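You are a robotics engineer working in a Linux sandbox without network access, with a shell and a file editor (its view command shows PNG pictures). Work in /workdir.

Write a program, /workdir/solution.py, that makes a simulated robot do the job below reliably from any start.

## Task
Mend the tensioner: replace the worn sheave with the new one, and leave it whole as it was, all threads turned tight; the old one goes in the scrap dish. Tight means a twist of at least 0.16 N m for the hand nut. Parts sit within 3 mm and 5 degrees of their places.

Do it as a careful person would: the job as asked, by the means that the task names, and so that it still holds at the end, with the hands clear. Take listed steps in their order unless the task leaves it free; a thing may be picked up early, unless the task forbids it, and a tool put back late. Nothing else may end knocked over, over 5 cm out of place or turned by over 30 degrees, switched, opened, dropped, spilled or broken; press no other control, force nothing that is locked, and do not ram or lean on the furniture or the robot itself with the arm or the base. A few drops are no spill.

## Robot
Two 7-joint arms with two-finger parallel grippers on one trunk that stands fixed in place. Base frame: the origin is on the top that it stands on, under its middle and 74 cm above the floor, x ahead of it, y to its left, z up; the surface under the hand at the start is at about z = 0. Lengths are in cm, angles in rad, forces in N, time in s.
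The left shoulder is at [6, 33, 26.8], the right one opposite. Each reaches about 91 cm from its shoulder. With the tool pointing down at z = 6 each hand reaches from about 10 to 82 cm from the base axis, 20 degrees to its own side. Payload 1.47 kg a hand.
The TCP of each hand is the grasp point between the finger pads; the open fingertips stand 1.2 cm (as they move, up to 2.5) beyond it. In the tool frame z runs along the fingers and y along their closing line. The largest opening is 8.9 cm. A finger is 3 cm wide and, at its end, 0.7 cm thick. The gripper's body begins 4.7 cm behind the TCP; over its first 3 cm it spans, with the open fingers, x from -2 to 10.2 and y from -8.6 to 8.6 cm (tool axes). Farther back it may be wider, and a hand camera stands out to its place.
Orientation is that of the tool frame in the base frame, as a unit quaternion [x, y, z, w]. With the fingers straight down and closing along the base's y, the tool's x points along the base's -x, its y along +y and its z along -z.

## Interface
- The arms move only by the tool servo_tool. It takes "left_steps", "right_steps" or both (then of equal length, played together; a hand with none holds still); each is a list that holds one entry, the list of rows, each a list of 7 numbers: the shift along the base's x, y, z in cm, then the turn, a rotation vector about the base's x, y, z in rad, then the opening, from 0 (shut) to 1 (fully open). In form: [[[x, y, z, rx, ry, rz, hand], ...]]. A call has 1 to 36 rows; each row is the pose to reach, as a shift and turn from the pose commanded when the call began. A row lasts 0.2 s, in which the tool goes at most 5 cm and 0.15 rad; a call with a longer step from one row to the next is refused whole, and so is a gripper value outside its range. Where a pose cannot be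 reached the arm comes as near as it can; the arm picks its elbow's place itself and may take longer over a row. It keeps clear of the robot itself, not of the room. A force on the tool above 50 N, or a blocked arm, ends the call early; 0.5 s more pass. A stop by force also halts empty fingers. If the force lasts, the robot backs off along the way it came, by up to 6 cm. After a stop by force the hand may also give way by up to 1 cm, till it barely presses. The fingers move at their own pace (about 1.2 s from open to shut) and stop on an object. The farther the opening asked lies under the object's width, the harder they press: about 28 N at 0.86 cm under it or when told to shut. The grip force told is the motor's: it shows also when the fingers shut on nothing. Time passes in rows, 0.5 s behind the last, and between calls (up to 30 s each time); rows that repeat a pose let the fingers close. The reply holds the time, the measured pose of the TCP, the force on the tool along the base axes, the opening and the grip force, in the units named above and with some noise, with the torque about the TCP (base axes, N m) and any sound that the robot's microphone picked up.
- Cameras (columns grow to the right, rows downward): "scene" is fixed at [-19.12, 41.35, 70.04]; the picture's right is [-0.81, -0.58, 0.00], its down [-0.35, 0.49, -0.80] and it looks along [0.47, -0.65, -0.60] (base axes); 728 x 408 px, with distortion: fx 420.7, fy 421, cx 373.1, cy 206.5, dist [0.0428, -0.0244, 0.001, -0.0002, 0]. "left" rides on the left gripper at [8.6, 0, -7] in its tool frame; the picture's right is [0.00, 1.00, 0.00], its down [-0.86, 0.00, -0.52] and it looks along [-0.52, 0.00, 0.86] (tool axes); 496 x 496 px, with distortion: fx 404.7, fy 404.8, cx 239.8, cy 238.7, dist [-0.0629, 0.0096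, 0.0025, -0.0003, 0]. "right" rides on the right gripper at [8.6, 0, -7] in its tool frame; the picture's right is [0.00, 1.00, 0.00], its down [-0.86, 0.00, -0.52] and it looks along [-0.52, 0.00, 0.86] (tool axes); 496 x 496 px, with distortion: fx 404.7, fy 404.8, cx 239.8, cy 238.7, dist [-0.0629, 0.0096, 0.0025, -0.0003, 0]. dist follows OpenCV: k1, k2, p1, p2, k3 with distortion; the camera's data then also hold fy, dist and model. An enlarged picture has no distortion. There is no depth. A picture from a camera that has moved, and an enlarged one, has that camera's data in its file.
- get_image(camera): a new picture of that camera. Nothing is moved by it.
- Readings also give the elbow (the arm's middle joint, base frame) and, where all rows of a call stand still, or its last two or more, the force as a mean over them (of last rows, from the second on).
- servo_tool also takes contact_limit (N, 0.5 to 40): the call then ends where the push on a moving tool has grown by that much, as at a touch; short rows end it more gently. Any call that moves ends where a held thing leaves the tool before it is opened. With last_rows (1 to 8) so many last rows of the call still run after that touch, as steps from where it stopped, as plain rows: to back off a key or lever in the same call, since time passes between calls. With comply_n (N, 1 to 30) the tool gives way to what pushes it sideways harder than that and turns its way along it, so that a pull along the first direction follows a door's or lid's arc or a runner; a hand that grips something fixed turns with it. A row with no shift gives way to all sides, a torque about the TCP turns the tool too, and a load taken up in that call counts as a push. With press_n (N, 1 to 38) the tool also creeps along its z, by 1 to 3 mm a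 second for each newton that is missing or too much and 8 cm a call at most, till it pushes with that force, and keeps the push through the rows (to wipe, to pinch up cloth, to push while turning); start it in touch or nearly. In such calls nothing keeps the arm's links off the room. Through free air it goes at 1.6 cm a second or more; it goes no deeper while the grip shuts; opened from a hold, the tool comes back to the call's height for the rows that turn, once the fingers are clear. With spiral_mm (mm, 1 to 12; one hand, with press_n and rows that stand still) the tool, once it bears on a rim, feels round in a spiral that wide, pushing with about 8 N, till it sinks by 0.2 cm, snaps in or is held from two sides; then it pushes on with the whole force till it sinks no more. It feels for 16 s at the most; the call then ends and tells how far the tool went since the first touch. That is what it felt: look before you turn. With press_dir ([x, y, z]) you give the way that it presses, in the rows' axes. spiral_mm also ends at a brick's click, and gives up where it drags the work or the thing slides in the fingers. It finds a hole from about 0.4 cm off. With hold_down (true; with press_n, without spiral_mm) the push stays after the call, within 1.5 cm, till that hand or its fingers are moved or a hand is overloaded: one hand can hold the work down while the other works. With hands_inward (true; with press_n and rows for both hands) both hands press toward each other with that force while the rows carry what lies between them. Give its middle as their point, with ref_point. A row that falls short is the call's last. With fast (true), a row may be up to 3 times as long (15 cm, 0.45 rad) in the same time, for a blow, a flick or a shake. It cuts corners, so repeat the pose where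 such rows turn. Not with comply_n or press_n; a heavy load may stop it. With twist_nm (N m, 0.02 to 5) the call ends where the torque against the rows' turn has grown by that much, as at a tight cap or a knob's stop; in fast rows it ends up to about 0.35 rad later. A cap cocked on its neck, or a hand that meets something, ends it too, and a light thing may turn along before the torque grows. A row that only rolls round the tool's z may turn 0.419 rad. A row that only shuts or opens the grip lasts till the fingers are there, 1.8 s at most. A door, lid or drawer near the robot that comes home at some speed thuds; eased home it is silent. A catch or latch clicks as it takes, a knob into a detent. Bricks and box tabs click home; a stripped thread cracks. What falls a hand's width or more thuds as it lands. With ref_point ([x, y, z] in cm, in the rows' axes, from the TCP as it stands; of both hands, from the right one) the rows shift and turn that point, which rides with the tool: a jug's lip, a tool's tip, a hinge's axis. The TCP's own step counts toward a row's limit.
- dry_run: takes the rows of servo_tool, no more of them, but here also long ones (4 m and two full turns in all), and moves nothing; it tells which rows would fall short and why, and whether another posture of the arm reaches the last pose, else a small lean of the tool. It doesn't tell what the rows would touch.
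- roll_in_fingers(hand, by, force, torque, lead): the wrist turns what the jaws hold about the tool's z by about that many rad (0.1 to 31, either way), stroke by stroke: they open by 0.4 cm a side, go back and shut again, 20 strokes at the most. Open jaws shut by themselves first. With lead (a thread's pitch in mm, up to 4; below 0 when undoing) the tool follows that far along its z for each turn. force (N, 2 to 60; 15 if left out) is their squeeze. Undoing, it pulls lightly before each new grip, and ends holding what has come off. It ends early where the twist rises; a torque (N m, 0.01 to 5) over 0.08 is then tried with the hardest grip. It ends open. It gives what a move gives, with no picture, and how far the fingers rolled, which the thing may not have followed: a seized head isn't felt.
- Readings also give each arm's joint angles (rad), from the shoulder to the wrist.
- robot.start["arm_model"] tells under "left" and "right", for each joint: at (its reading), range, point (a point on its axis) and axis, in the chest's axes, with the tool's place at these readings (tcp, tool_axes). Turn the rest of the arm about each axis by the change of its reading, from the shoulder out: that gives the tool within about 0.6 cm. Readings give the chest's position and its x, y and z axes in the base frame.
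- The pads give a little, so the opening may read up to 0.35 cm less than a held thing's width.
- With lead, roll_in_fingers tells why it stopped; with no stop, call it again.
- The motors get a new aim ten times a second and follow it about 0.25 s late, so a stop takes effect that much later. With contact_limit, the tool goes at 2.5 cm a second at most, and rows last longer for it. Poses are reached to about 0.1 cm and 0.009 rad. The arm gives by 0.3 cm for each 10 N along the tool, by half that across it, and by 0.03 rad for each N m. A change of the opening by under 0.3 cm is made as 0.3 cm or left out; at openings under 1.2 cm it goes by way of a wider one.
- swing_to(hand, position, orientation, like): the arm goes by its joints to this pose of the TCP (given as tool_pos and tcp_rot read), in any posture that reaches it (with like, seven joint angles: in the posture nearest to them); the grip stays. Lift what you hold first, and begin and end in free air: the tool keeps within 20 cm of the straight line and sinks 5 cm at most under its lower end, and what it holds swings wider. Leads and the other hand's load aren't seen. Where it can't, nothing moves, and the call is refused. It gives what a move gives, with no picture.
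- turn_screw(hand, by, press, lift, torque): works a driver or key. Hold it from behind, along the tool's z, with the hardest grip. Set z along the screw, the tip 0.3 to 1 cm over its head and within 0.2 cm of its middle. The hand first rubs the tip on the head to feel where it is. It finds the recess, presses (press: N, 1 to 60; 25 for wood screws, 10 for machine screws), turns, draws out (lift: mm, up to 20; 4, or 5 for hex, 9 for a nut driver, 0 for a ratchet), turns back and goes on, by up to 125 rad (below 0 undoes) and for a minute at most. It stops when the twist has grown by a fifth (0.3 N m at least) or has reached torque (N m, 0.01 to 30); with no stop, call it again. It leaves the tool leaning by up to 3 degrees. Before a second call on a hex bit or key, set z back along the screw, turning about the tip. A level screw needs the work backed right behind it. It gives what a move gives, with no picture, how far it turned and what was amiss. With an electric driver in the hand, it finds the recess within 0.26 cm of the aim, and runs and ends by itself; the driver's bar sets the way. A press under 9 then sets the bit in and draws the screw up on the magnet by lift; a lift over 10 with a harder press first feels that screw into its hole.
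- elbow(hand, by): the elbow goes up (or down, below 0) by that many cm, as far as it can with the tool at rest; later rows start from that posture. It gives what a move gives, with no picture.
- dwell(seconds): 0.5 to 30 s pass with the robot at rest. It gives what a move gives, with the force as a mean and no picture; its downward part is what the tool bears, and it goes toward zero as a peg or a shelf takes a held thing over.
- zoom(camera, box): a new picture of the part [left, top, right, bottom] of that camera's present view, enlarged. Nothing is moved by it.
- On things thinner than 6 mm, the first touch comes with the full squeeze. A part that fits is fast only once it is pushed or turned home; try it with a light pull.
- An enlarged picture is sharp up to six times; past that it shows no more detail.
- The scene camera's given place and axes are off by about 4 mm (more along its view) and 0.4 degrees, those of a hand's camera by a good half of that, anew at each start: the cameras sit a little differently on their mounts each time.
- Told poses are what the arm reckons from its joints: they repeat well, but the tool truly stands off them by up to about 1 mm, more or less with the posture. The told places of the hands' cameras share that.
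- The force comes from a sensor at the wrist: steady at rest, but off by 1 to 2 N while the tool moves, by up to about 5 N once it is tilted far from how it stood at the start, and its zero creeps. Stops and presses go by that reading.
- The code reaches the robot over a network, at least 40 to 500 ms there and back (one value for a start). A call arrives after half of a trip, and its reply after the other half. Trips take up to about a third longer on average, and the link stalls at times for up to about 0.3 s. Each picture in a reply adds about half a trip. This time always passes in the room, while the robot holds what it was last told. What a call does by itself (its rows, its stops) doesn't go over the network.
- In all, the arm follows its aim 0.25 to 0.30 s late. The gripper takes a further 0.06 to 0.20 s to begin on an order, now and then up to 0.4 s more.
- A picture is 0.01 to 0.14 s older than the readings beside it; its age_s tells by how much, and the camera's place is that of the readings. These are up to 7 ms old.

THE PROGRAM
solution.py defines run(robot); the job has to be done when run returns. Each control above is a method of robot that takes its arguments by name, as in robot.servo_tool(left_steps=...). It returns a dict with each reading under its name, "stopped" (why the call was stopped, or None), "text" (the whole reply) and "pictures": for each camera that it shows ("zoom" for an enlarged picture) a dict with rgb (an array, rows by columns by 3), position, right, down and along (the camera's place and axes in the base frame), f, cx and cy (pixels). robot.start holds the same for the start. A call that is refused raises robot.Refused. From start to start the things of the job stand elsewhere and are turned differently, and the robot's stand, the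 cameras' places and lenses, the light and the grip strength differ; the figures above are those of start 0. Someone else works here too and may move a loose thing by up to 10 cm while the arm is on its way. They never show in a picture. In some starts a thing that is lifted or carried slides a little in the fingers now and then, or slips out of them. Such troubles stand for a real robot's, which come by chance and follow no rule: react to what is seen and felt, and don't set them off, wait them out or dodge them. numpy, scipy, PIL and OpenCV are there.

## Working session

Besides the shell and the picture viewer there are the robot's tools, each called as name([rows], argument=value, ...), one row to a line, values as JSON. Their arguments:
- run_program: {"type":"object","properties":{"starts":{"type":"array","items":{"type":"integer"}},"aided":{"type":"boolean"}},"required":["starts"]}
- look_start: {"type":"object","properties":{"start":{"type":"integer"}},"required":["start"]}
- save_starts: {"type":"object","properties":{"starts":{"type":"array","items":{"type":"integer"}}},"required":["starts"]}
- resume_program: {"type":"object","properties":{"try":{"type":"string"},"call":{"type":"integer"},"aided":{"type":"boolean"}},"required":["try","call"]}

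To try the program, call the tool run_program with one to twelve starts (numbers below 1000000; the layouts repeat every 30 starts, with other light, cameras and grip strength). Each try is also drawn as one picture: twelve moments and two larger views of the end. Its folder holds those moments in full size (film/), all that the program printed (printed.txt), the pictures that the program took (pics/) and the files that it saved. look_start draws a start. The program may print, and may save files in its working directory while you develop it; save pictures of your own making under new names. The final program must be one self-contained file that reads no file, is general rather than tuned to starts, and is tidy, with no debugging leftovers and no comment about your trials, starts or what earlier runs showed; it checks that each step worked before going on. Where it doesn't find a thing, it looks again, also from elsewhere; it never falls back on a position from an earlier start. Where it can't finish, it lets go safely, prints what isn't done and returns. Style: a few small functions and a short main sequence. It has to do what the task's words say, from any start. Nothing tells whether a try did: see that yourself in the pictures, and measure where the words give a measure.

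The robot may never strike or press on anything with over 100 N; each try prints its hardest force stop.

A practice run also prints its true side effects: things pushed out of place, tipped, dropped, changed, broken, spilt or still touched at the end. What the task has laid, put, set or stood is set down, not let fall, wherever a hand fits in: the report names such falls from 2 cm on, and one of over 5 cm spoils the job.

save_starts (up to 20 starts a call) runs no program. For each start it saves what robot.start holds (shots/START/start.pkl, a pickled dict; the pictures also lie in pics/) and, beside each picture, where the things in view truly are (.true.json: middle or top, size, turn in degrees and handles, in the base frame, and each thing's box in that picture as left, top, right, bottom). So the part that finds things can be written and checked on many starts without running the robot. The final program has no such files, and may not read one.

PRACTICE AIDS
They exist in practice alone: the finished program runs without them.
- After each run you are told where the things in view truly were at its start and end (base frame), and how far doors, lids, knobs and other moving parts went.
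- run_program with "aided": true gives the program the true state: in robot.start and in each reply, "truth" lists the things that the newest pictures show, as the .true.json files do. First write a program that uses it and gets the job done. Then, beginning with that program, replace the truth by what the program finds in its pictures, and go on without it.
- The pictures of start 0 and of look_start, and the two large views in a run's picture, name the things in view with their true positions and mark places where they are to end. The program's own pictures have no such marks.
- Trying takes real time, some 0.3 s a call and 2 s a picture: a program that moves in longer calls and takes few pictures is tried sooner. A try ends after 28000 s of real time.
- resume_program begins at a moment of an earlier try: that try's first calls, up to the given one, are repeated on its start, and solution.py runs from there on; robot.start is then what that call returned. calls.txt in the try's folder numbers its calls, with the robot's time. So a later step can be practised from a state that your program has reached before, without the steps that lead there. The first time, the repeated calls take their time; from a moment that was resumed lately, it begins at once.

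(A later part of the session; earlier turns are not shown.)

```bash
cd /workdir; cat build.sh; wc -l src/*.py; cat src/a_head.py src/b_view.py
```

```text
#!/bin/bash
# build.sh [try call]  -> development solution.py
cat src/a_head.py src/b_view.py src/c_map.py src/d_hand.py src/e_job.py src/z_dev.py > solution.py
if [ -n "$1" ]; then echo "REPLAY = ('$1', $2)" >> solution.py; else echo "REPLAY = None" >> solution.py; fi
python3 -m py_compile solution.py
  120 src/a_head.py
   89 src/b_view.py
  157 src/c_map.py
  223 src/d_hand.py
  615 src/e_job.py
   56 src/z_dev.py
 1260 total
"""Mend the tensioner: strip it down to the worn sheave, scrap that, and build it up with the new one.

Lengths are in cm and angles in rad, in the base frame. A part's position is the middle of its foot.
"""
from dataclasses import dataclass, field

import cv2
import numpy as np
from scipy import ndimage
from scipy.optimize import least_squares
from scipy.spatial.transform import Rotation, Slerp

UP = np.array([0.0, 0.0, 1.0])


def wrap(angle):
    return (angle + np.pi) % (2 * np.pi) - np.pi


def heading(angle):
    return np.stack([np.cos(angle), np.sin(angle), 0 * angle], -1)


def bearing(vector):
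    return np.arctan2(vector[..., 1], vector[..., 0])


def span(vector):
    """Length of a vector as seen from above."""
    return np.hypot(vector[..., 0], vector[..., 1])


def at_height(point, z):
    return np.array([point[0], point[1], z])


CIRCLE = heading(np.linspace(0, 2 * np.pi, 48, endpoint=False))


# ---------------------------------------------------------------- the parts

# Weights of log red, green and blue that fall from a part to what lies round it.
LIGHT, DARK = (0.33, 0.33, 0.33), (-0.33, -0.33, -0.33)
YELLOW, BLUE = (-0.4, 1.3, -0.8), (-0.7, 0.0, 0.7)
# Ranges of hue, of saturation and of brightness beside the table's.
ORANGE, RUST = ((15, 42), (0.45, 1), (0.9, 9)), ((12, 42), (0.4, 1), (0.6, 9))
LEMON, BRASS = ((44, 68), (0.4, 1), (1.1, 9)), ((34, 68), (0.4, 1), (0.6, 9))
RED, NAVY = ((-12, 10), (0.4, 1), (0.7, 9)), ((200, 232), (0.4, 1), (0.7, 9))
BLACK, SHADED_LEMON = ((0, 360), (0, 1), (0, 0.45)), ((32, 68), (0.45, 1), (0.25, 9))


def edges(points, normals, low, high, tint):
    """An upright wall as rows of: x, y, outward normal, lowest and highest z, colour weights."""
    return np.hstack([points, normals, np.tile([low, high, *tint], (len(points), 1))])


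def circle(radius, low, high, tint):
    return edges(radius * CIRCLE[:, :2], CIRCLE[:, :2], low, high, tint)


def oblong(length, width, low, high, tint):
    sides = [((x, s * width / 2), (0, s)) for s in (-1, 1) for x in np.linspace(-0.47, 0.47, 20) * length]
    ends = [((s * length / 2, y), (s, 0)) for s in (-1, 1) for y in np.linspace(-0.4, 0.4, 12) * width]
    return edges(*map(np.array, zip(*sides, *ends)), low, high, tint)


@dataclass(eq=False)
class Kind:
    name: str
    height: float
    radius: float  # of the room that it takes up
    width: float  # between the fingers
    grip: float  # height of the finger tips above its foot
    tilt: float  # lean of the tool that holds it
    colour: tuple
    outline: np.ndarray


LEAN = 0.62  # lets the fingers go down beside the axle with the palm clear of its top
CAP = Kind("cap", 1.6, 0.8, 1.6, 0.25, 0.0, BRASS, circle(0.8, 0.05, 1.42, YELLOW))
NUT = Kind("nut", 1.4, 1.7, 3.4, 0.3, 0.0, BLACK, circle(1.65, 0.45, 1.4, DARK))
LINK = Kind("link", 0.8, 4.6, 2.8, 0.15, 0.0, NAVY, oblong(8.8, 2.8, 0.0, 0.8, BLUE))
SPACER = Kind("spacer", 0.9, 1.1, 2.2, 0.15, LEAN, BRASS, np.vstack([
    circle(1.1, 0.85, 0.9, YELLOW), circle(0.74, 0.9, 0.9, DARK)]))
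BALL_RACE = np.vstack([circle(0.885, 1.8, 1.8, LIGHT), circle(1.21, 1.8, 1.8, DARK)])
SHEAVE = Kind("sheave", 1.8, 4.5, 3.4, 1.05, LEAN, RUST, np.vstack([BALL_RACE, circle(3.62, 0.9, 0.9, DARK)]))
# A sheave that has fallen hub down. It is held by its rim and stood on it, so it takes more room.
UPTURNED = Kind("sheave", 1.8, 7.5, 8.55, 5.3, 1.45, RUST, np.vstack([BALL_RACE, circle(3.62, 1.8, 1.8, DARK)]))

# The tensioner from its base up, with the height of each part's foot.
STACK = [(SHEAVE, 2.2), (SPACER, 4.0), (SHEAVE, 4.9), (SPACER, 6.7), (SHEAVE, 7.6), (SPACER, 9.4),
         (SHEAVE, 10.3), (LINK, 12.1), (NUT, 13.0), (CAP, 14.5)]
STUD_FOOT, STUD_TOP, POST_TOP = 12.1, 15.4, 13.5  # of the axle's threaded end and of the guard post
POST_GAP = 5.6  # from the axle to the guard post
THREAD, PITCH = 0.75, 0.125  # the nut's way along its thread, in all and in one turn
TORQUE = 0.24  # N m
DISH_FLOOR = 0.4


@dataclass(eq=False)
class Part:
    kind: Kind
    place: np.ndarray  # where it was last known to be
    seat: np.ndarray = None  # where it belongs
    yaw: float = 0.0
    mounted: bool = False
    worn: bool = False
    lost: bool = False  # whether it has to be looked for
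    strayed: bool = False  # whether it came to where it lies by a fall or by someone else's hand
    tried: list = field(default_factory=list)  # the turns at which the hand has gone for it there
    doubted: bool = False  # whether it seemed to have slid in the fingers at the last look


class Stuck(Exception):
    """The job can't go on."""


class Retry(Exception):
    """This part has to be taken afresh."""


# ---------------------------------------------------------------- seeing

class View:
    """A picture without distortion, its colours scaled so that the table is (1, 1, 1)."""

    def __init__(self, picture, table, mount_error):
        self.axes = np.array([picture[key] for key in ("right", "down", "along")])
        self.eye = np.array(picture["position"]) + mount_error @ self.axes
        self.focal, self.middle = picture["f"], np.array([picture["cx"], picture["cy"]])
        self.rgb = (picture["rgb"] / table).astype(np.float32)
        self.log = np.log(cv2.GaussianBlur(self.rgb, (0, 0), 0.8) + 0.15)
        self.shown = self.rgb.max(2) > 0.3  # the pixels that no finger hides
        self.match, self.excess = 0.0, np.zeros(3)

    def project(self, points):
        local = (points - self.eye) @ self.axes.T
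        return local[..., :2] / np.maximum(local[..., 2:], 1e-3) * self.focal + self.middle

    def sample(self, image, points):
        """The image's values where these points show; NaN outside the picture."""
        pixels = self.project(points).astype(np.float32)
        return cv2.remap(image, pixels, None, cv2.INTER_LINEAR, borderValue=(np.nan,) * 3)

    def trace(self, outline, pose):
        """Points and normals of an outline's silhouette; pose is x, y, z and yaw."""
        turn = Rotation.from_rotvec(pose[3] * UP)
        eye = turn.inv().apply(self.eye - pose[:3])
        faces_eye = ((eye[:2] - outline[:, :2]) * outline[:, 2:4]).sum(1) > 0
        z = np.where(faces_eye, outline[:, 4], outline[:, 5])
        return pose[:3] + turn.apply(np.c_[outline[:, :2], z]), turn.apply(np.c_[outline[:, 2:4], 0 * z])

    def contrast(self, outline, points, normals, gap):
        """How much the part's colour falls across each of these points (rows: the outline's)."""
        normals = gap * normals[:, None]
        fall = self.sample(self.log, points - normals) - self.sample(self.log, points + normals)
        return np.nan_to_num((fall * outline[:, None, 6:]).sum(2))

    def search(self, outline, pose, reach):
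        """The pose, shifted by up to reach in x and y, at which the outline stands out most."""
        steps = np.arange(-reach, reach + 0.01, 0.15)
        shifts = np.stack(np.meshgrid(steps, steps, [0.0]), -1).reshape(-1, 3)
        points, normals = self.trace(outline, pose)
        score = np.tanh(self.contrast(outline, points[:, None] + shifts, normals, 0.15) / 0.3).mean(0)
        return pose + np.r_[shifts[score.argmax()], 0]

    def fit(self, outline, pose, free):
        """Changes the pose's first free numbers till the outline lies on edges. Gives the share that does."""
        pose = np.array(pose, float)

        def misses(values):
            pose[:free] = values
            return ((self.project(self.trace(outline, pose)[0]) - found) * across).sum(1) * seen / scale

        for reach in (0.3, 0.15, 0.08):
            points, normals = self.trace(outline, pose)
            steps = np.linspace(-reach, reach, 31)
            line = points[:, None] + steps[:, None] * normals[:, None]
            fall = self.contrast(outline, line, normals, 0.04)
            weight = np.maximum(fall - 0.8 * fall.max(1, keepdims=True), 0) + 1e-9
            found = self.project(points + normals * (weight @ steps / weight.sum(1))[:, None])
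            seen = fall.max(1) > 0.07
            along = self.project(points + 0.01 * np.cross(UP, normals)) - self.project(points)
            across = along[:, ::-1] * [1, -1] / (np.linalg.norm(along, axis=1, keepdims=True) + 1e-9)
            scale = self.focal / np.linalg.norm(pose[:3] - self.eye)
            left = misses(least_squares(misses, pose[:free].copy(), loss="cauchy", f_scale=reach / 4).x)
        return pose, np.mean(seen & (np.abs(left) < 0.05))

    def measure(self, kind, place, yaw, reach):
        """The pose of such a part near this place and at its height, or None if it isn't there.

        Notes how well it matched, and as the excess how far off, along the line of sight, its size puts it.
        """
        start = self.search(kind.outline, np.r_[place, wrap(yaw) * (kind is LINK)], reach)
        pose, self.match = self.fit(kind.outline, start, 4 if kind is LINK else 3)
        LOG("measure", kind.name, pose, round(self.match, 2), "off", pose[:3] - place, view=self, item=(kind.outline, pose.copy()))
        sight = pose[:3] - self.eye
        self.excess = sight * (pose[2] - place[2]) / sight[2]
        pose[:3] -= self.excess
        return pose if self.match > 0.5 and abs(self.excess[2]) < 1.5 else None

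    def round_about(self, image, place, radius):
        """The image's values on a level circle round this place."""
        return self.sample(image, place + radius * CIRCLE[None])[0]

    def hull(self, pixels):
        """The mask of what these pixels enclose."""
        corners = cv2.convexHull(np.int32(16 * pixels.reshape(-1, 2).clip(-9999, 9999)))
        return cv2.fillConvexPoly(np.zeros(self.shown.shape, np.uint8), corners, 1, shift=4) > 0
```

```bash
cd /workdir; cat src/c_map.py
```

```text
CELL = 0.5
GRID = np.stack(np.meshgrid(np.arange(-15, 110, CELL), np.arange(-90, 90, CELL), [0.0], indexing="ij"), -1)[:, :, 0]
PLACES = GRID[::3, ::3].reshape(-1, 3)
TRUNK = [(np.zeros(3), 6.5, 13.0), (np.array([2.0, 0, 0]), 2.5, 99.0)]  # middle, radius and top of its foot and pole


def tinted(colour):
    def test(view):
        low, high = np.transpose(colour)
        hsv = cv2.cvtColor(view.rgb, cv2.COLOR_RGB2HSV)
        hsv[..., 0] = (hsv[..., 0] - low[0]) % 360 + low[0]
        return ((hsv >= low) & (hsv <= high)).all(2)
    return test


def largest(mask):
    labels, _ = ndimage.label(mask)
    return labels == 1 + np.bincount(labels.ravel(), minlength=2)[1:].argmax()


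def bare(view):
    """The pixels that show the bare table: its widest smooth, grey stretch."""
    log = np.log(cv2.GaussianBlur(view.rgb, (0, 0), 1.5) + 0.02)
    grey = log.mean(2)
    plain = (np.ptp(log, axis=2) < 0.16) & (grey > -0.7) & (grey < 0.3) & (np.hypot(*np.gradient(grey)) < 0.02)
    return largest(ndimage.binary_opening(plain, iterations=4))


def share(views, test, z):
    """For each cell of the grid at this height, the share of the pictures in which it passes the test."""
    passed, shown = 0.0, 0.5
    for view in views:
        masks = np.dstack([test(view) & view.shown, view.shown]).astype(np.float32)
        cells = np.nan_to_num(view.sample(masks, GRID + z * UP))
        passed, shown = passed + cells[..., 0], shown + cells[..., 1]
    return passed / shown


def ring(cells, inner, outer):
    """The mean of a map over a ring round each cell."""
    n = int(outer / CELL)
    radius = np.hypot(*np.mgrid[-n:n + 1, -n:n + 1]) * CELL
    kernel = ((radius >= inner) & (radius <= outer)).astype(np.float32)
    return cv2.filter2D(cells.astype(np.float32), -1, kernel / kernel.sum(), borderType=cv2.BORDER_CONSTANT)


def peak(score, least):
    return GRID.reshape(-1, 3)[score.argmax()].copy() if score.max() > least else None


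def read(cells, points):
    index = np.moveaxis((points - GRID[0, 0])[..., :2] / CELL, -1, 0)
    return ndimage.map_coordinates(cells, index, order=1)


def find_dish(views):
    return peak(ring(share(views, tinted(RED), 1.5), 0, 7.5), 0.45)


def lie_of_cap(view, place):
    """The cap's place near this one, and the way of its closed end that best explains its outline and its hole."""
    patch = ndimage.binary_fill_holes(largest(tinted(SHADED_LEMON)(view) & view.hull(view.project(place + 3 * CIRCLE))))
    if patch.sum() < 3000:
        return place, UP
    seen = patch * np.minimum(view.rgb[..., 1] / np.percentile(view.rgb[patch, 1], 25), 1)
    centre = np.argwhere(patch).mean(0)[::-1]
    sight = np.r_[(centre - view.middle) / view.focal, 1] @ view.axes
    middle = view.eye + sight * (place[2] + 0.8 - view.eye[2]) / sight[2]

    def misfit(way):
        rim = Rotation.align_vectors(way, UP)[0].apply(CIRCLE)
        rims = view.project(middle + [r * rim + z * way for r, z in ((0.62, 0.8), (0.8, 0.62), (0.8, -0.8), (0.42, -0.8))])
        body = np.argwhere(view.hull(rims))
        rims = centre + (rims - body.mean(0)[::-1]) * np.sqrt(patch.sum() / len(body))
        hole = view.hull(rims[-1]) & ((middle - view.eye) @ way > 0.8)
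        return ((view.hull(rims) - 0.4 * hole - seen) ** 2).sum()

    return at_height(middle, place[2]), min([UP, -UP, *CIRCLE[::2]], key=misfit)


class Bench:
    """Where the things stand and where the table is free."""

    def __init__(self, views):
        table = share(views, bare, 0.0)
        lit = ring(share(views, tinted(LEMON), 15.5), 0, 0.6) * ring(share(views, tinted(ORANGE), 11.2), 2.5, 4.2)
        self.axle, self.dish = peak(lit, 0.2), find_dish(views)
        self.spare = peak(ring(share(views, tinted(ORANGE), 0.9), 1.7, 4.2) * ring(table, 5.5, 7.5), 0.3)
        self.missing = [name for name, place in
                        (("tensioner", self.axle), ("scrap dish", self.dish), ("new sheave", self.spare)) if place is None]
        if self.missing:
            return
        link = share(views, tinted(NAVY), 12.6) * (span(GRID - self.axle) < 8)
        self.post = bearing(((GRID - self.axle) * link[..., None]).sum((0, 1)))
        free = largest(ndimage.binary_closing(table > 0.25, iterations=2) | (span(GRID - self.spare) < 6))
        self.room = ndimage.distance_transform_edt(free) * CELL
        known = (span(GRID - self.axle - 2 * heading(self.post)) < 12) | (span(GRID - self.dish) < 11.5) | (span(GRID) < 11)
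        tall = ndimage.binary_opening(~(free | known), iterations=2, border_value=1)
        self.to_tall = ndimage.distance_transform_edt(~tall) * CELL
        self.loose = []  # the parts that lie on the table
        self.shunned = []  # places where a part couldn't be laid
        self.hubs = []  # where the sheaves were seen on the axle
        self.top = 16.1  # of what is on the axle
        self.sound_red = 1.45  # how bright a sound sheave is in red, beside the table

    def room_at(self, places):
        """How far the table is free round these places."""
        return np.min([read(self.room, places), span(places - self.dish) - 9]
                      + [span(places - place) - 4 for place in self.shunned]
                      + [span(places - part.place) - part.kind.radius for part in self.loose], 0)

    def clearance(self, points, widths, margin, other_arm, targets):
        """How far level discs of these widths are from the things, but for the thing that each row's target is in.

        Whatever wasn't seen to be bare table or a known thing counts as tall, and away from the
        tensioner as wider by the margin, since it may get shifted.
        """
        way = heading(self.post)
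        things = [(self.axle + 2 * way, 9.0, 2.2), (self.axle, 4.5, self.top), (self.axle, 1.0, STUD_TOP),
                  (self.axle + POST_GAP * way, 0.5, POST_TOP), (self.dish, 9.0, 3.0), *TRUNK]
        things += [(part.place, part.kind.radius, part.place[2] + part.kind.height) for part in self.loose]
        gaps = [(span(points - middle) - radius + 99 * (span(targets - middle) < min(radius, 6))[:, None], top)
                for middle, radius, top in things]
        gaps += [(read(self.to_tall, points) - np.clip(span(points - self.axle) - 12, 0, margin), 28.0),
                 (np.min([span(points - middle) for middle in other_arm], 0) - 12.5, 99.0)]
        beside, above = np.array([(gap - widths, points[..., 2] - top) for gap, top in gaps]).swapaxes(0, 1)
        return np.where(np.minimum(beside, above) > 0, np.hypot(beside, above), np.maximum(beside, above)).min(0)

    def patches(self, views, part):
        """Maps of the part's colour, each with its height and a weight: on the stack, then on the table."""
        tint, middle = tinted(part.kind.colour), part.kind.height / 2
        if part.kind is not SHEAVE:
            for z in np.arange(self.top, min(self.top, STUD_FOOT) - 1.3, -0.9):
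                yield share(views, tint, z + middle), z, 0.6 * (span(GRID - self.axle) < 5.5)
        column = np.vstack([at_height(self.axle, z) + 4.8 * CIRCLE for z in (2.2, self.top + 1)])
        for view in views:
            view.shown &= ~view.hull(view.project(column))
        known = [(self.dish, 9), (self.axle, 10)] + [(other.place, other.kind.radius + 1) for other in self.loose]
        ground = np.max([share(views, bare, 0.0)] + [span(GRID - place) < radius for place, radius in known], 0)
        yield share(views, tint, middle + 0.3), 0.0, ring(ground, part.kind.radius + 1, part.kind.radius + 2.5)

    def find(self, views, part):
        """Notes where a lost part shows: a patch of its colour and size that is no other part."""
        radius, best = part.kind.radius, 0.13
        others = [span(GRID - other.place) > other.kind.radius + 0.5 for other in self.loose
                  if other is not part and not other.lost and other.kind.colour == part.kind.colour]
        for cells, z, weight in self.patches(views, part):
            cells = cells * np.all(others, 0)
            score = (ring(cells, 0, radius) - ring(cells, radius + 0.8, radius + 1.8)) * weight
            LOG("find", part.kind.name, z, peak(score, 0), score.max())
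            if score.max() > best:
                place, best = peak(score, 0), score.max()
                offsets = (GRID - place) @ [1, 1j, 0]
                part.yaw = np.angle((cells * (np.abs(offsets) < radius + 1) * offsets ** 2).sum()) / 2
                part.place, part.lost, part.strayed = at_height(place, z), False, True
```

```bash
cd /workdir; cat src/d_hand.py
```

```text
# ---------------------------------------------------------------- moving

WHOLE, NEAR = [0, 0, 496, 496], [100, 160, 380, 440]  # boxes of a hand's picture
FULL_OPENING, FINGER_TIP, TOOL_LENGTH = 8.9, 2.52, 27.5
HIGH, LOW = 18.5, 3.3  # the least heights for an empty hand on its way, and for a carried part's foot
FREE_AIR = 35.0  # a height that is above all things
TURNS = np.linspace(-2.2, 2.2, 23)
SIDEWAYS = np.array([-1.4, 1.4])  # the turns at which the wrist lets the tool lean far over
# Balls (x, y, z, radius) in the tool's frame that cover the fingers, the palm, the camera and the body.
BALLS = np.array([(x, side * y, z, radius) for side in (-1, 1) for x, y, z, radius in (
    (0, 2.5, 1.5, 1.0), (0, 4, -2.5, 2.2), (0, 3.5, -7, 3.5), (8, 2.5, -8, 2.5), (0, 5, -25, 5.5))]
    + [(0, 0, -12, 5.5), (0, 0, -18, 5.5), (0, 0, -25, 6)])
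FOREARM = np.array([(0, 6), (12, 7), (24, 7)])  # the same for the forearm: distance from the wrist, radius


def attitude(azimuth, tilt):
    """The tool pointing down, its top leant by tilt toward the azimuth, its camera on the far side."""
    return Rotation.from_euler("ZY", np.stack(np.broadcast_arrays(azimuth, tilt + np.pi), -1))


def pinch(tilt):
    """The point in the tool's frame that is on a held part's axis, level with the fingers' lowest edge."""
    side, inset = np.copysign(1, tilt), np.interp(np.abs(tilt), [0, LEAN], [1.5, 0.18])
    return np.stack([side * (inset * np.cos(tilt) - 1.5), 0 * side, FINGER_TIP + side * inset * np.sin(tilt)], -1)


class Hand:
    """One arm. Its point is the pinch point; its turn is its azimuth counted from the way to its shoulder."""

    def __init__(self, robot, side):
        self.robot, self.side, self.reply, self.other = robot, side, robot.start, None
        self.sign = 1 if side == "left" else -1
        self.shoulder = np.array([6.0, 33.0 * self.sign, 26.8])
        self.opening, self.tilt, self.usual_turn = FULL_OPENING, 0.0, 0.4 * self.sign
        self.table_colour, self.mount_error = None, np.zeros(3)
        self.load, self.grip = None, 0.0  # the part that it holds, and how far its point is above that part's foot
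        self.home, self.resting, self.sounds = None, False, ""

    def reading(self, name):
        return np.array(self.reply[f"{self.side}_{name}"])

    rotation = property(lambda self: Rotation.from_quat(self.reading("tcp_rot")))
    point = property(lambda self: self.reading("tool_pos") + self.rotation.apply(pinch(self.tilt)))
    foot = property(lambda self: self.point - self.grip * UP)
    azimuth = property(lambda self: bearing(self.rotation.apply([0, 1, 0])) - np.pi / 2)
    joints = property(lambda self: self.reading("joint angles"))
    width = property(lambda self: float(self.reading("gripper_width")))
    force = property(lambda self: self.reading("contact_force"))
    empty = property(lambda self: self.width < self.opening + 0.4)

    def inward(self, points):
        return bearing(self.shoulder - points)

    def turn(self):
        wrist = self.sign * self.joints[6] if self.tilt == 0 else 0.0
        return wrist + wrap(self.azimuth - self.inward(self.point) - wrist)

    def rows(self, rows, **options):
        """Plays rows of shift and turn. Gives the reason if they were cut short."""
        steps = [[*map(float, row), self.opening / FULL_OPENING] for row in rows]
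        self.reply = self.robot.servo_tool(**{f"{self.side}_steps": [steps]}, **options)
        self.resting, self.sounds = False, self.sounds + str(self.reply.get("heard", ""))
        if self.load and self.empty:
            raise Retry(f"the {self.load.kind.name} slipped out of the fingers")
        return self.reply["stopped"]

    def follow(self, places, rotations, step, **options):
        """Takes the TCP through these poses, in rows of at most step cm."""
        places = np.vstack([self.reading("tool_pos"), places])
        rotations = Rotation.from_quat(np.vstack([self.reading("tcp_rot"), rotations.as_quat()]))
        counts = np.maximum(np.linalg.norm(np.diff(places, axis=0), axis=1) / step,
                            (rotations[1:] * rotations[:-1].inv()).magnitude() / 0.13).astype(int) + 1
        knots = np.arange(len(places))
        times = np.concatenate([knot + np.arange(1, count + 1) / count for knot, count in zip(knots, counts)])
        for first in range(0, len(times), 36):
            some = times[first:first + 36]
            aims = np.transpose([np.interp(some, knots, each) for each in places.T])
            turns = (Slerp(knots, rotations)(some) * self.rotation.inv()).as_rotvec()
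            if self.rows(np.hstack([aims - self.reading("tool_pos"), turns]), **options):
                break
            if np.linalg.norm(aims[-1] - self.reading("tool_pos")) > 1.5 or "out of reach" in self.reply["text"]:
                return "out of reach"
        return self.reply["stopped"]

    def go(self, point, rotation=None, step=3.0, **options):
        """Takes the pinch point straight there."""
        rotation = self.rotation if rotation is None else rotation
        return self.follow(point - rotation.apply(pinch(self.tilt)), rotation, step, **options)

    def rise(self, by, step, **options):
        return self.go(self.point + by * UP, step=step, **options)

    def roll(self, angle, pitch=0.0, **options):
        """Turns the upright tool about its own axis, rising by the pitch with each turn."""
        done = np.linspace(0, angle, int(abs(angle) / 0.4) + 2)[1:, None]
        return self.rows(done * [0, 0, pitch / (2 * np.pi), 0, 0, 1], **options)

    def roll_in_fingers(self, angle, **options):
        """Screws the nut between the fingers in by the robot's short strokes. Gives the reason if it stopped."""
        self.reply = self.robot.roll_in_fingers(
            hand=self.side, by=angle, force=30, lead=float(np.copysign(10 * PITCH, angle)), **options)
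        self.opening = NUT.width - 1.2 if self.holds(NUT) else self.width
        return self.reply["stopped"]

    def set_opening(self, opening):
        self.opening = float(np.clip(opening, 0, FULL_OPENING))
        self.rows([np.zeros(6)])

    def holds(self, kind):
        return abs(self.width - kind.width) < 0.4

    def arc(self, point, turn, tilt):
        """Points, turns and tilts of a way from here to this pose on which the wrist goes round the shoulder."""
        ends, tilts = np.array([self.point, point]) - self.shoulder, np.array([self.tilt, tilt])
        outwards = bearing(ends) + [self.turn(), turn]
        wrists = ends - TOOL_LENGTH * np.sin(tilts)[:, None] * heading(outwards)
        first, last = np.transpose([span(wrists), bearing(wrists), ends[:, 2], outwards, tilts])
        count = int(np.max(np.abs(last - first) * [0.4, 22, 0, 8, 8])) + 2
        reach, angle, z, outwards, tilts = np.linspace(first, last, count).T
        points = reach[:, None] * heading(angle) + z[:, None] * UP + TOOL_LENGTH * np.sin(tilts)[:, None] * heading(outwards)
        return self.shoulder + points, outwards - bearing(points), tilts

    def clear_arc(self, bench, point, turn, tilt):
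        """The arc to this pose with each point at the lowest height that is clear, so that a load can't fall far."""
        points, turns, tilts = self.arc(point, turn, tilt)
        points[:, 2] = self.grip + LOW if self.load else np.maximum(points[:, 2], HIGH)
        lifts = np.arange(0, 29, 1.5)[:, None]
        ease = self.ease(bench, (points + lifts[..., None] * UP).reshape(-1, 3),
                         np.tile(turns, len(lifts)), np.tile(tilts, len(lifts)), passing=True)
        merit = np.minimum(ease, 1).reshape(len(lifts), -1) - 0.02 * lifts
        points[:, 2] += ndimage.maximum_filter1d(lifts[merit.argmax(0), 0], 3)
        return points, turns, tilts

    def sweep(self, points, turns, tilts):
        """Takes the pinch point through these poses, in pieces between which the arm's posture is put right."""
        rotations, self.tilt = attitude(self.inward(points) + turns, tilts), round(float(tilts[-1]), 6)
        places = points - rotations.apply(pinch(tilts))
        for piece in np.array_split(np.arange(len(points)), 1 + int(len(points) / 12 + np.ptp(turns) / 0.7)):
            stopped = self.follow(places[piece], rotations[piece], 3.2)
            if stopped:
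                return stopped
            self.straighten()

    def swing(self, point, turn):
        return self.sweep(*self.arc(point, turn, 0.0))

    def posture(self, flange, along):
        """For the tool at these flanges: points of the forearm, and how far the arm is inside its range."""
        inward = heading(self.inward(flange))
        back = inward - along * (inward * along).sum(1, keepdims=True)
        wrist = flange + 7.6 * back / np.linalg.norm(back, axis=1, keepdims=True)
        reach, rise = span(wrist - self.shoulder), wrist[:, 2] - self.shoulder[2]
        stretch = np.hypot(reach, rise)
        slope = np.arccos(np.minimum((stretch ** 2 + 344) / (70.2 * stretch), 1)) - np.arctan2(rise, reach)
        forearm = np.cos(slope)[:, None] * inward + np.sin(slope)[:, None] * UP
        bend = np.arctan2(-along[:, 2], -(along * inward).sum(1)) - slope - 0.22 + np.abs(np.cross(along, inward)[:, 2])
        spare = 63.5 - np.hypot(reach, np.maximum(rise, 20))
        slack = np.min([spare + 1, 10 * spare, (stretch - 18) / 4, 5 * bend], 0)
        return wrist[:, None] + FOREARM[:, :1] * forearm[:, None], slack

    def ease(self, bench, points, turns, tilts, passing=False, spread=0.0):
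        """By how many cm each pose is clear of the things and inside the arm's range, to work or to pass there.

        The spread is how much farther out than usual each finger stands.
        """
        axes = attitude(self.inward(points) + turns, tilts).as_matrix()
        balls = BALLS[:, :3] + np.sign(BALLS[:, :3]) * [0, spread, 0]
        balls = points[:, None] + (balls - pinch(tilts).reshape(-1, 1, 3)) @ axes.swapaxes(1, 2)
        forearm, slack = self.posture(balls[:, -1], axes[:, :, 2])
        balls = np.concatenate([balls, forearm, (points - self.grip * UP)[:, None]], 1)
        widths = np.r_[np.zeros(len(BALLS) + len(FOREARM)), self.load.kind.radius if passing and self.load else -99]
        other_arm = np.linspace(self.other.shoulder + [2, 0, 0], self.other.home, 3)
        clear = bench.clearance(balls, widths, 10 * (passing and not self.load), other_arm, points + 999 * passing)
        return np.min([(clear - np.r_[BALLS[:, 3], FOREARM[:, 1], 0]).min(1), forearm[:, 0, 2] - 7, slack], 0)

    def best_turns(self, bench, points, tilt, turns=TURNS):
        """For each point the best of these turns, its ease, and a merit that also counts how usual it is."""
        ease = np.array([self.ease(bench, points, turn, tilt) for turn in turns])
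        merit = np.minimum(ease, 3) - 0.6 * np.abs(turns - self.usual_turn)[:, None]
        return turns[merit.argmax(0)], ease[merit.argmax(0), np.arange(len(points))], merit.max(0)

    def best_turn(self, bench, kind, place, turns=TURNS):
        """The turn at which to hold such a part at this place, and its ease."""
        return [values[0] for values in self.best_turns(bench, place[None] + kind.grip * UP, kind.tilt, turns)[:2]]

    def take_posture(self, like):
        """Swings the arm to the posture nearest to these joint angles that leaves the tool where it is."""
        try:
            self.reply = self.robot.swing_to(hand=self.side, position=self.reading("tool_pos").tolist(),
                                             orientation=self.reading("tcp_rot").tolist(), like=np.array(like).tolist())
        except self.robot.Refused as refusal:
            LOG("refused", str(refusal))

    def straighten(self):
        """The arm twists as the tool moves. This undoes that: by small steps, or in free air if it has flipped over."""
        for _ in range(4):
            if 0.5 < abs(self.joints[2]) < 1.5:
                self.take_posture(self.joints + np.sign(self.joints[2]) * np.array([0.5, 0, -0.5, 0, 0, 0, 0]))
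        if abs(self.joints[2]) >= 1.5 or abs(self.joints[4]) > 2.2:
            here = self.point
            LOG("flipped", here, self.joints)
            self.rise(max(FREE_AIR - here[2], 0), 3.0)
            self.take_posture([-self.sign * bearing(here - self.shoulder), 0, 0, 2, 0, 1.3, self.sign * self.turn()])
            self.go(here)

    def travel(self, bench, point, turn, tilt, **options):
        """Goes up, across by a clear arc, and down to the point; the options are for the way down."""
        if span(point - self.point) > 3 or abs(turn - self.turn()) > 0.3 or tilt != self.tilt:
            way = self.clear_arc(bench, point, turn, tilt)
            LOG("travel", self.side, point, turn, tilt, way[0][:, 2].round().astype(int), self.reading("joint angles"))
            if self.sweep(*way):
                raise Retry(f"the {self.side} arm was stopped on its way")
        stopped = self.go(point, attitude(self.inward(point) + turn, tilt), 0.5 if options else 2.0, **options)
        if stopped or np.linalg.norm(self.point - point) > 1:
            raise Retry(f"the {self.side} hand fell short")

    def picture(self, box):
        return self.robot.zoom(camera=self.side, box=box)["pictures"]["zoom"]

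    def look(self, box=NEAR):
        return View(self.picture(box), self.table_colour, self.mount_error)
```

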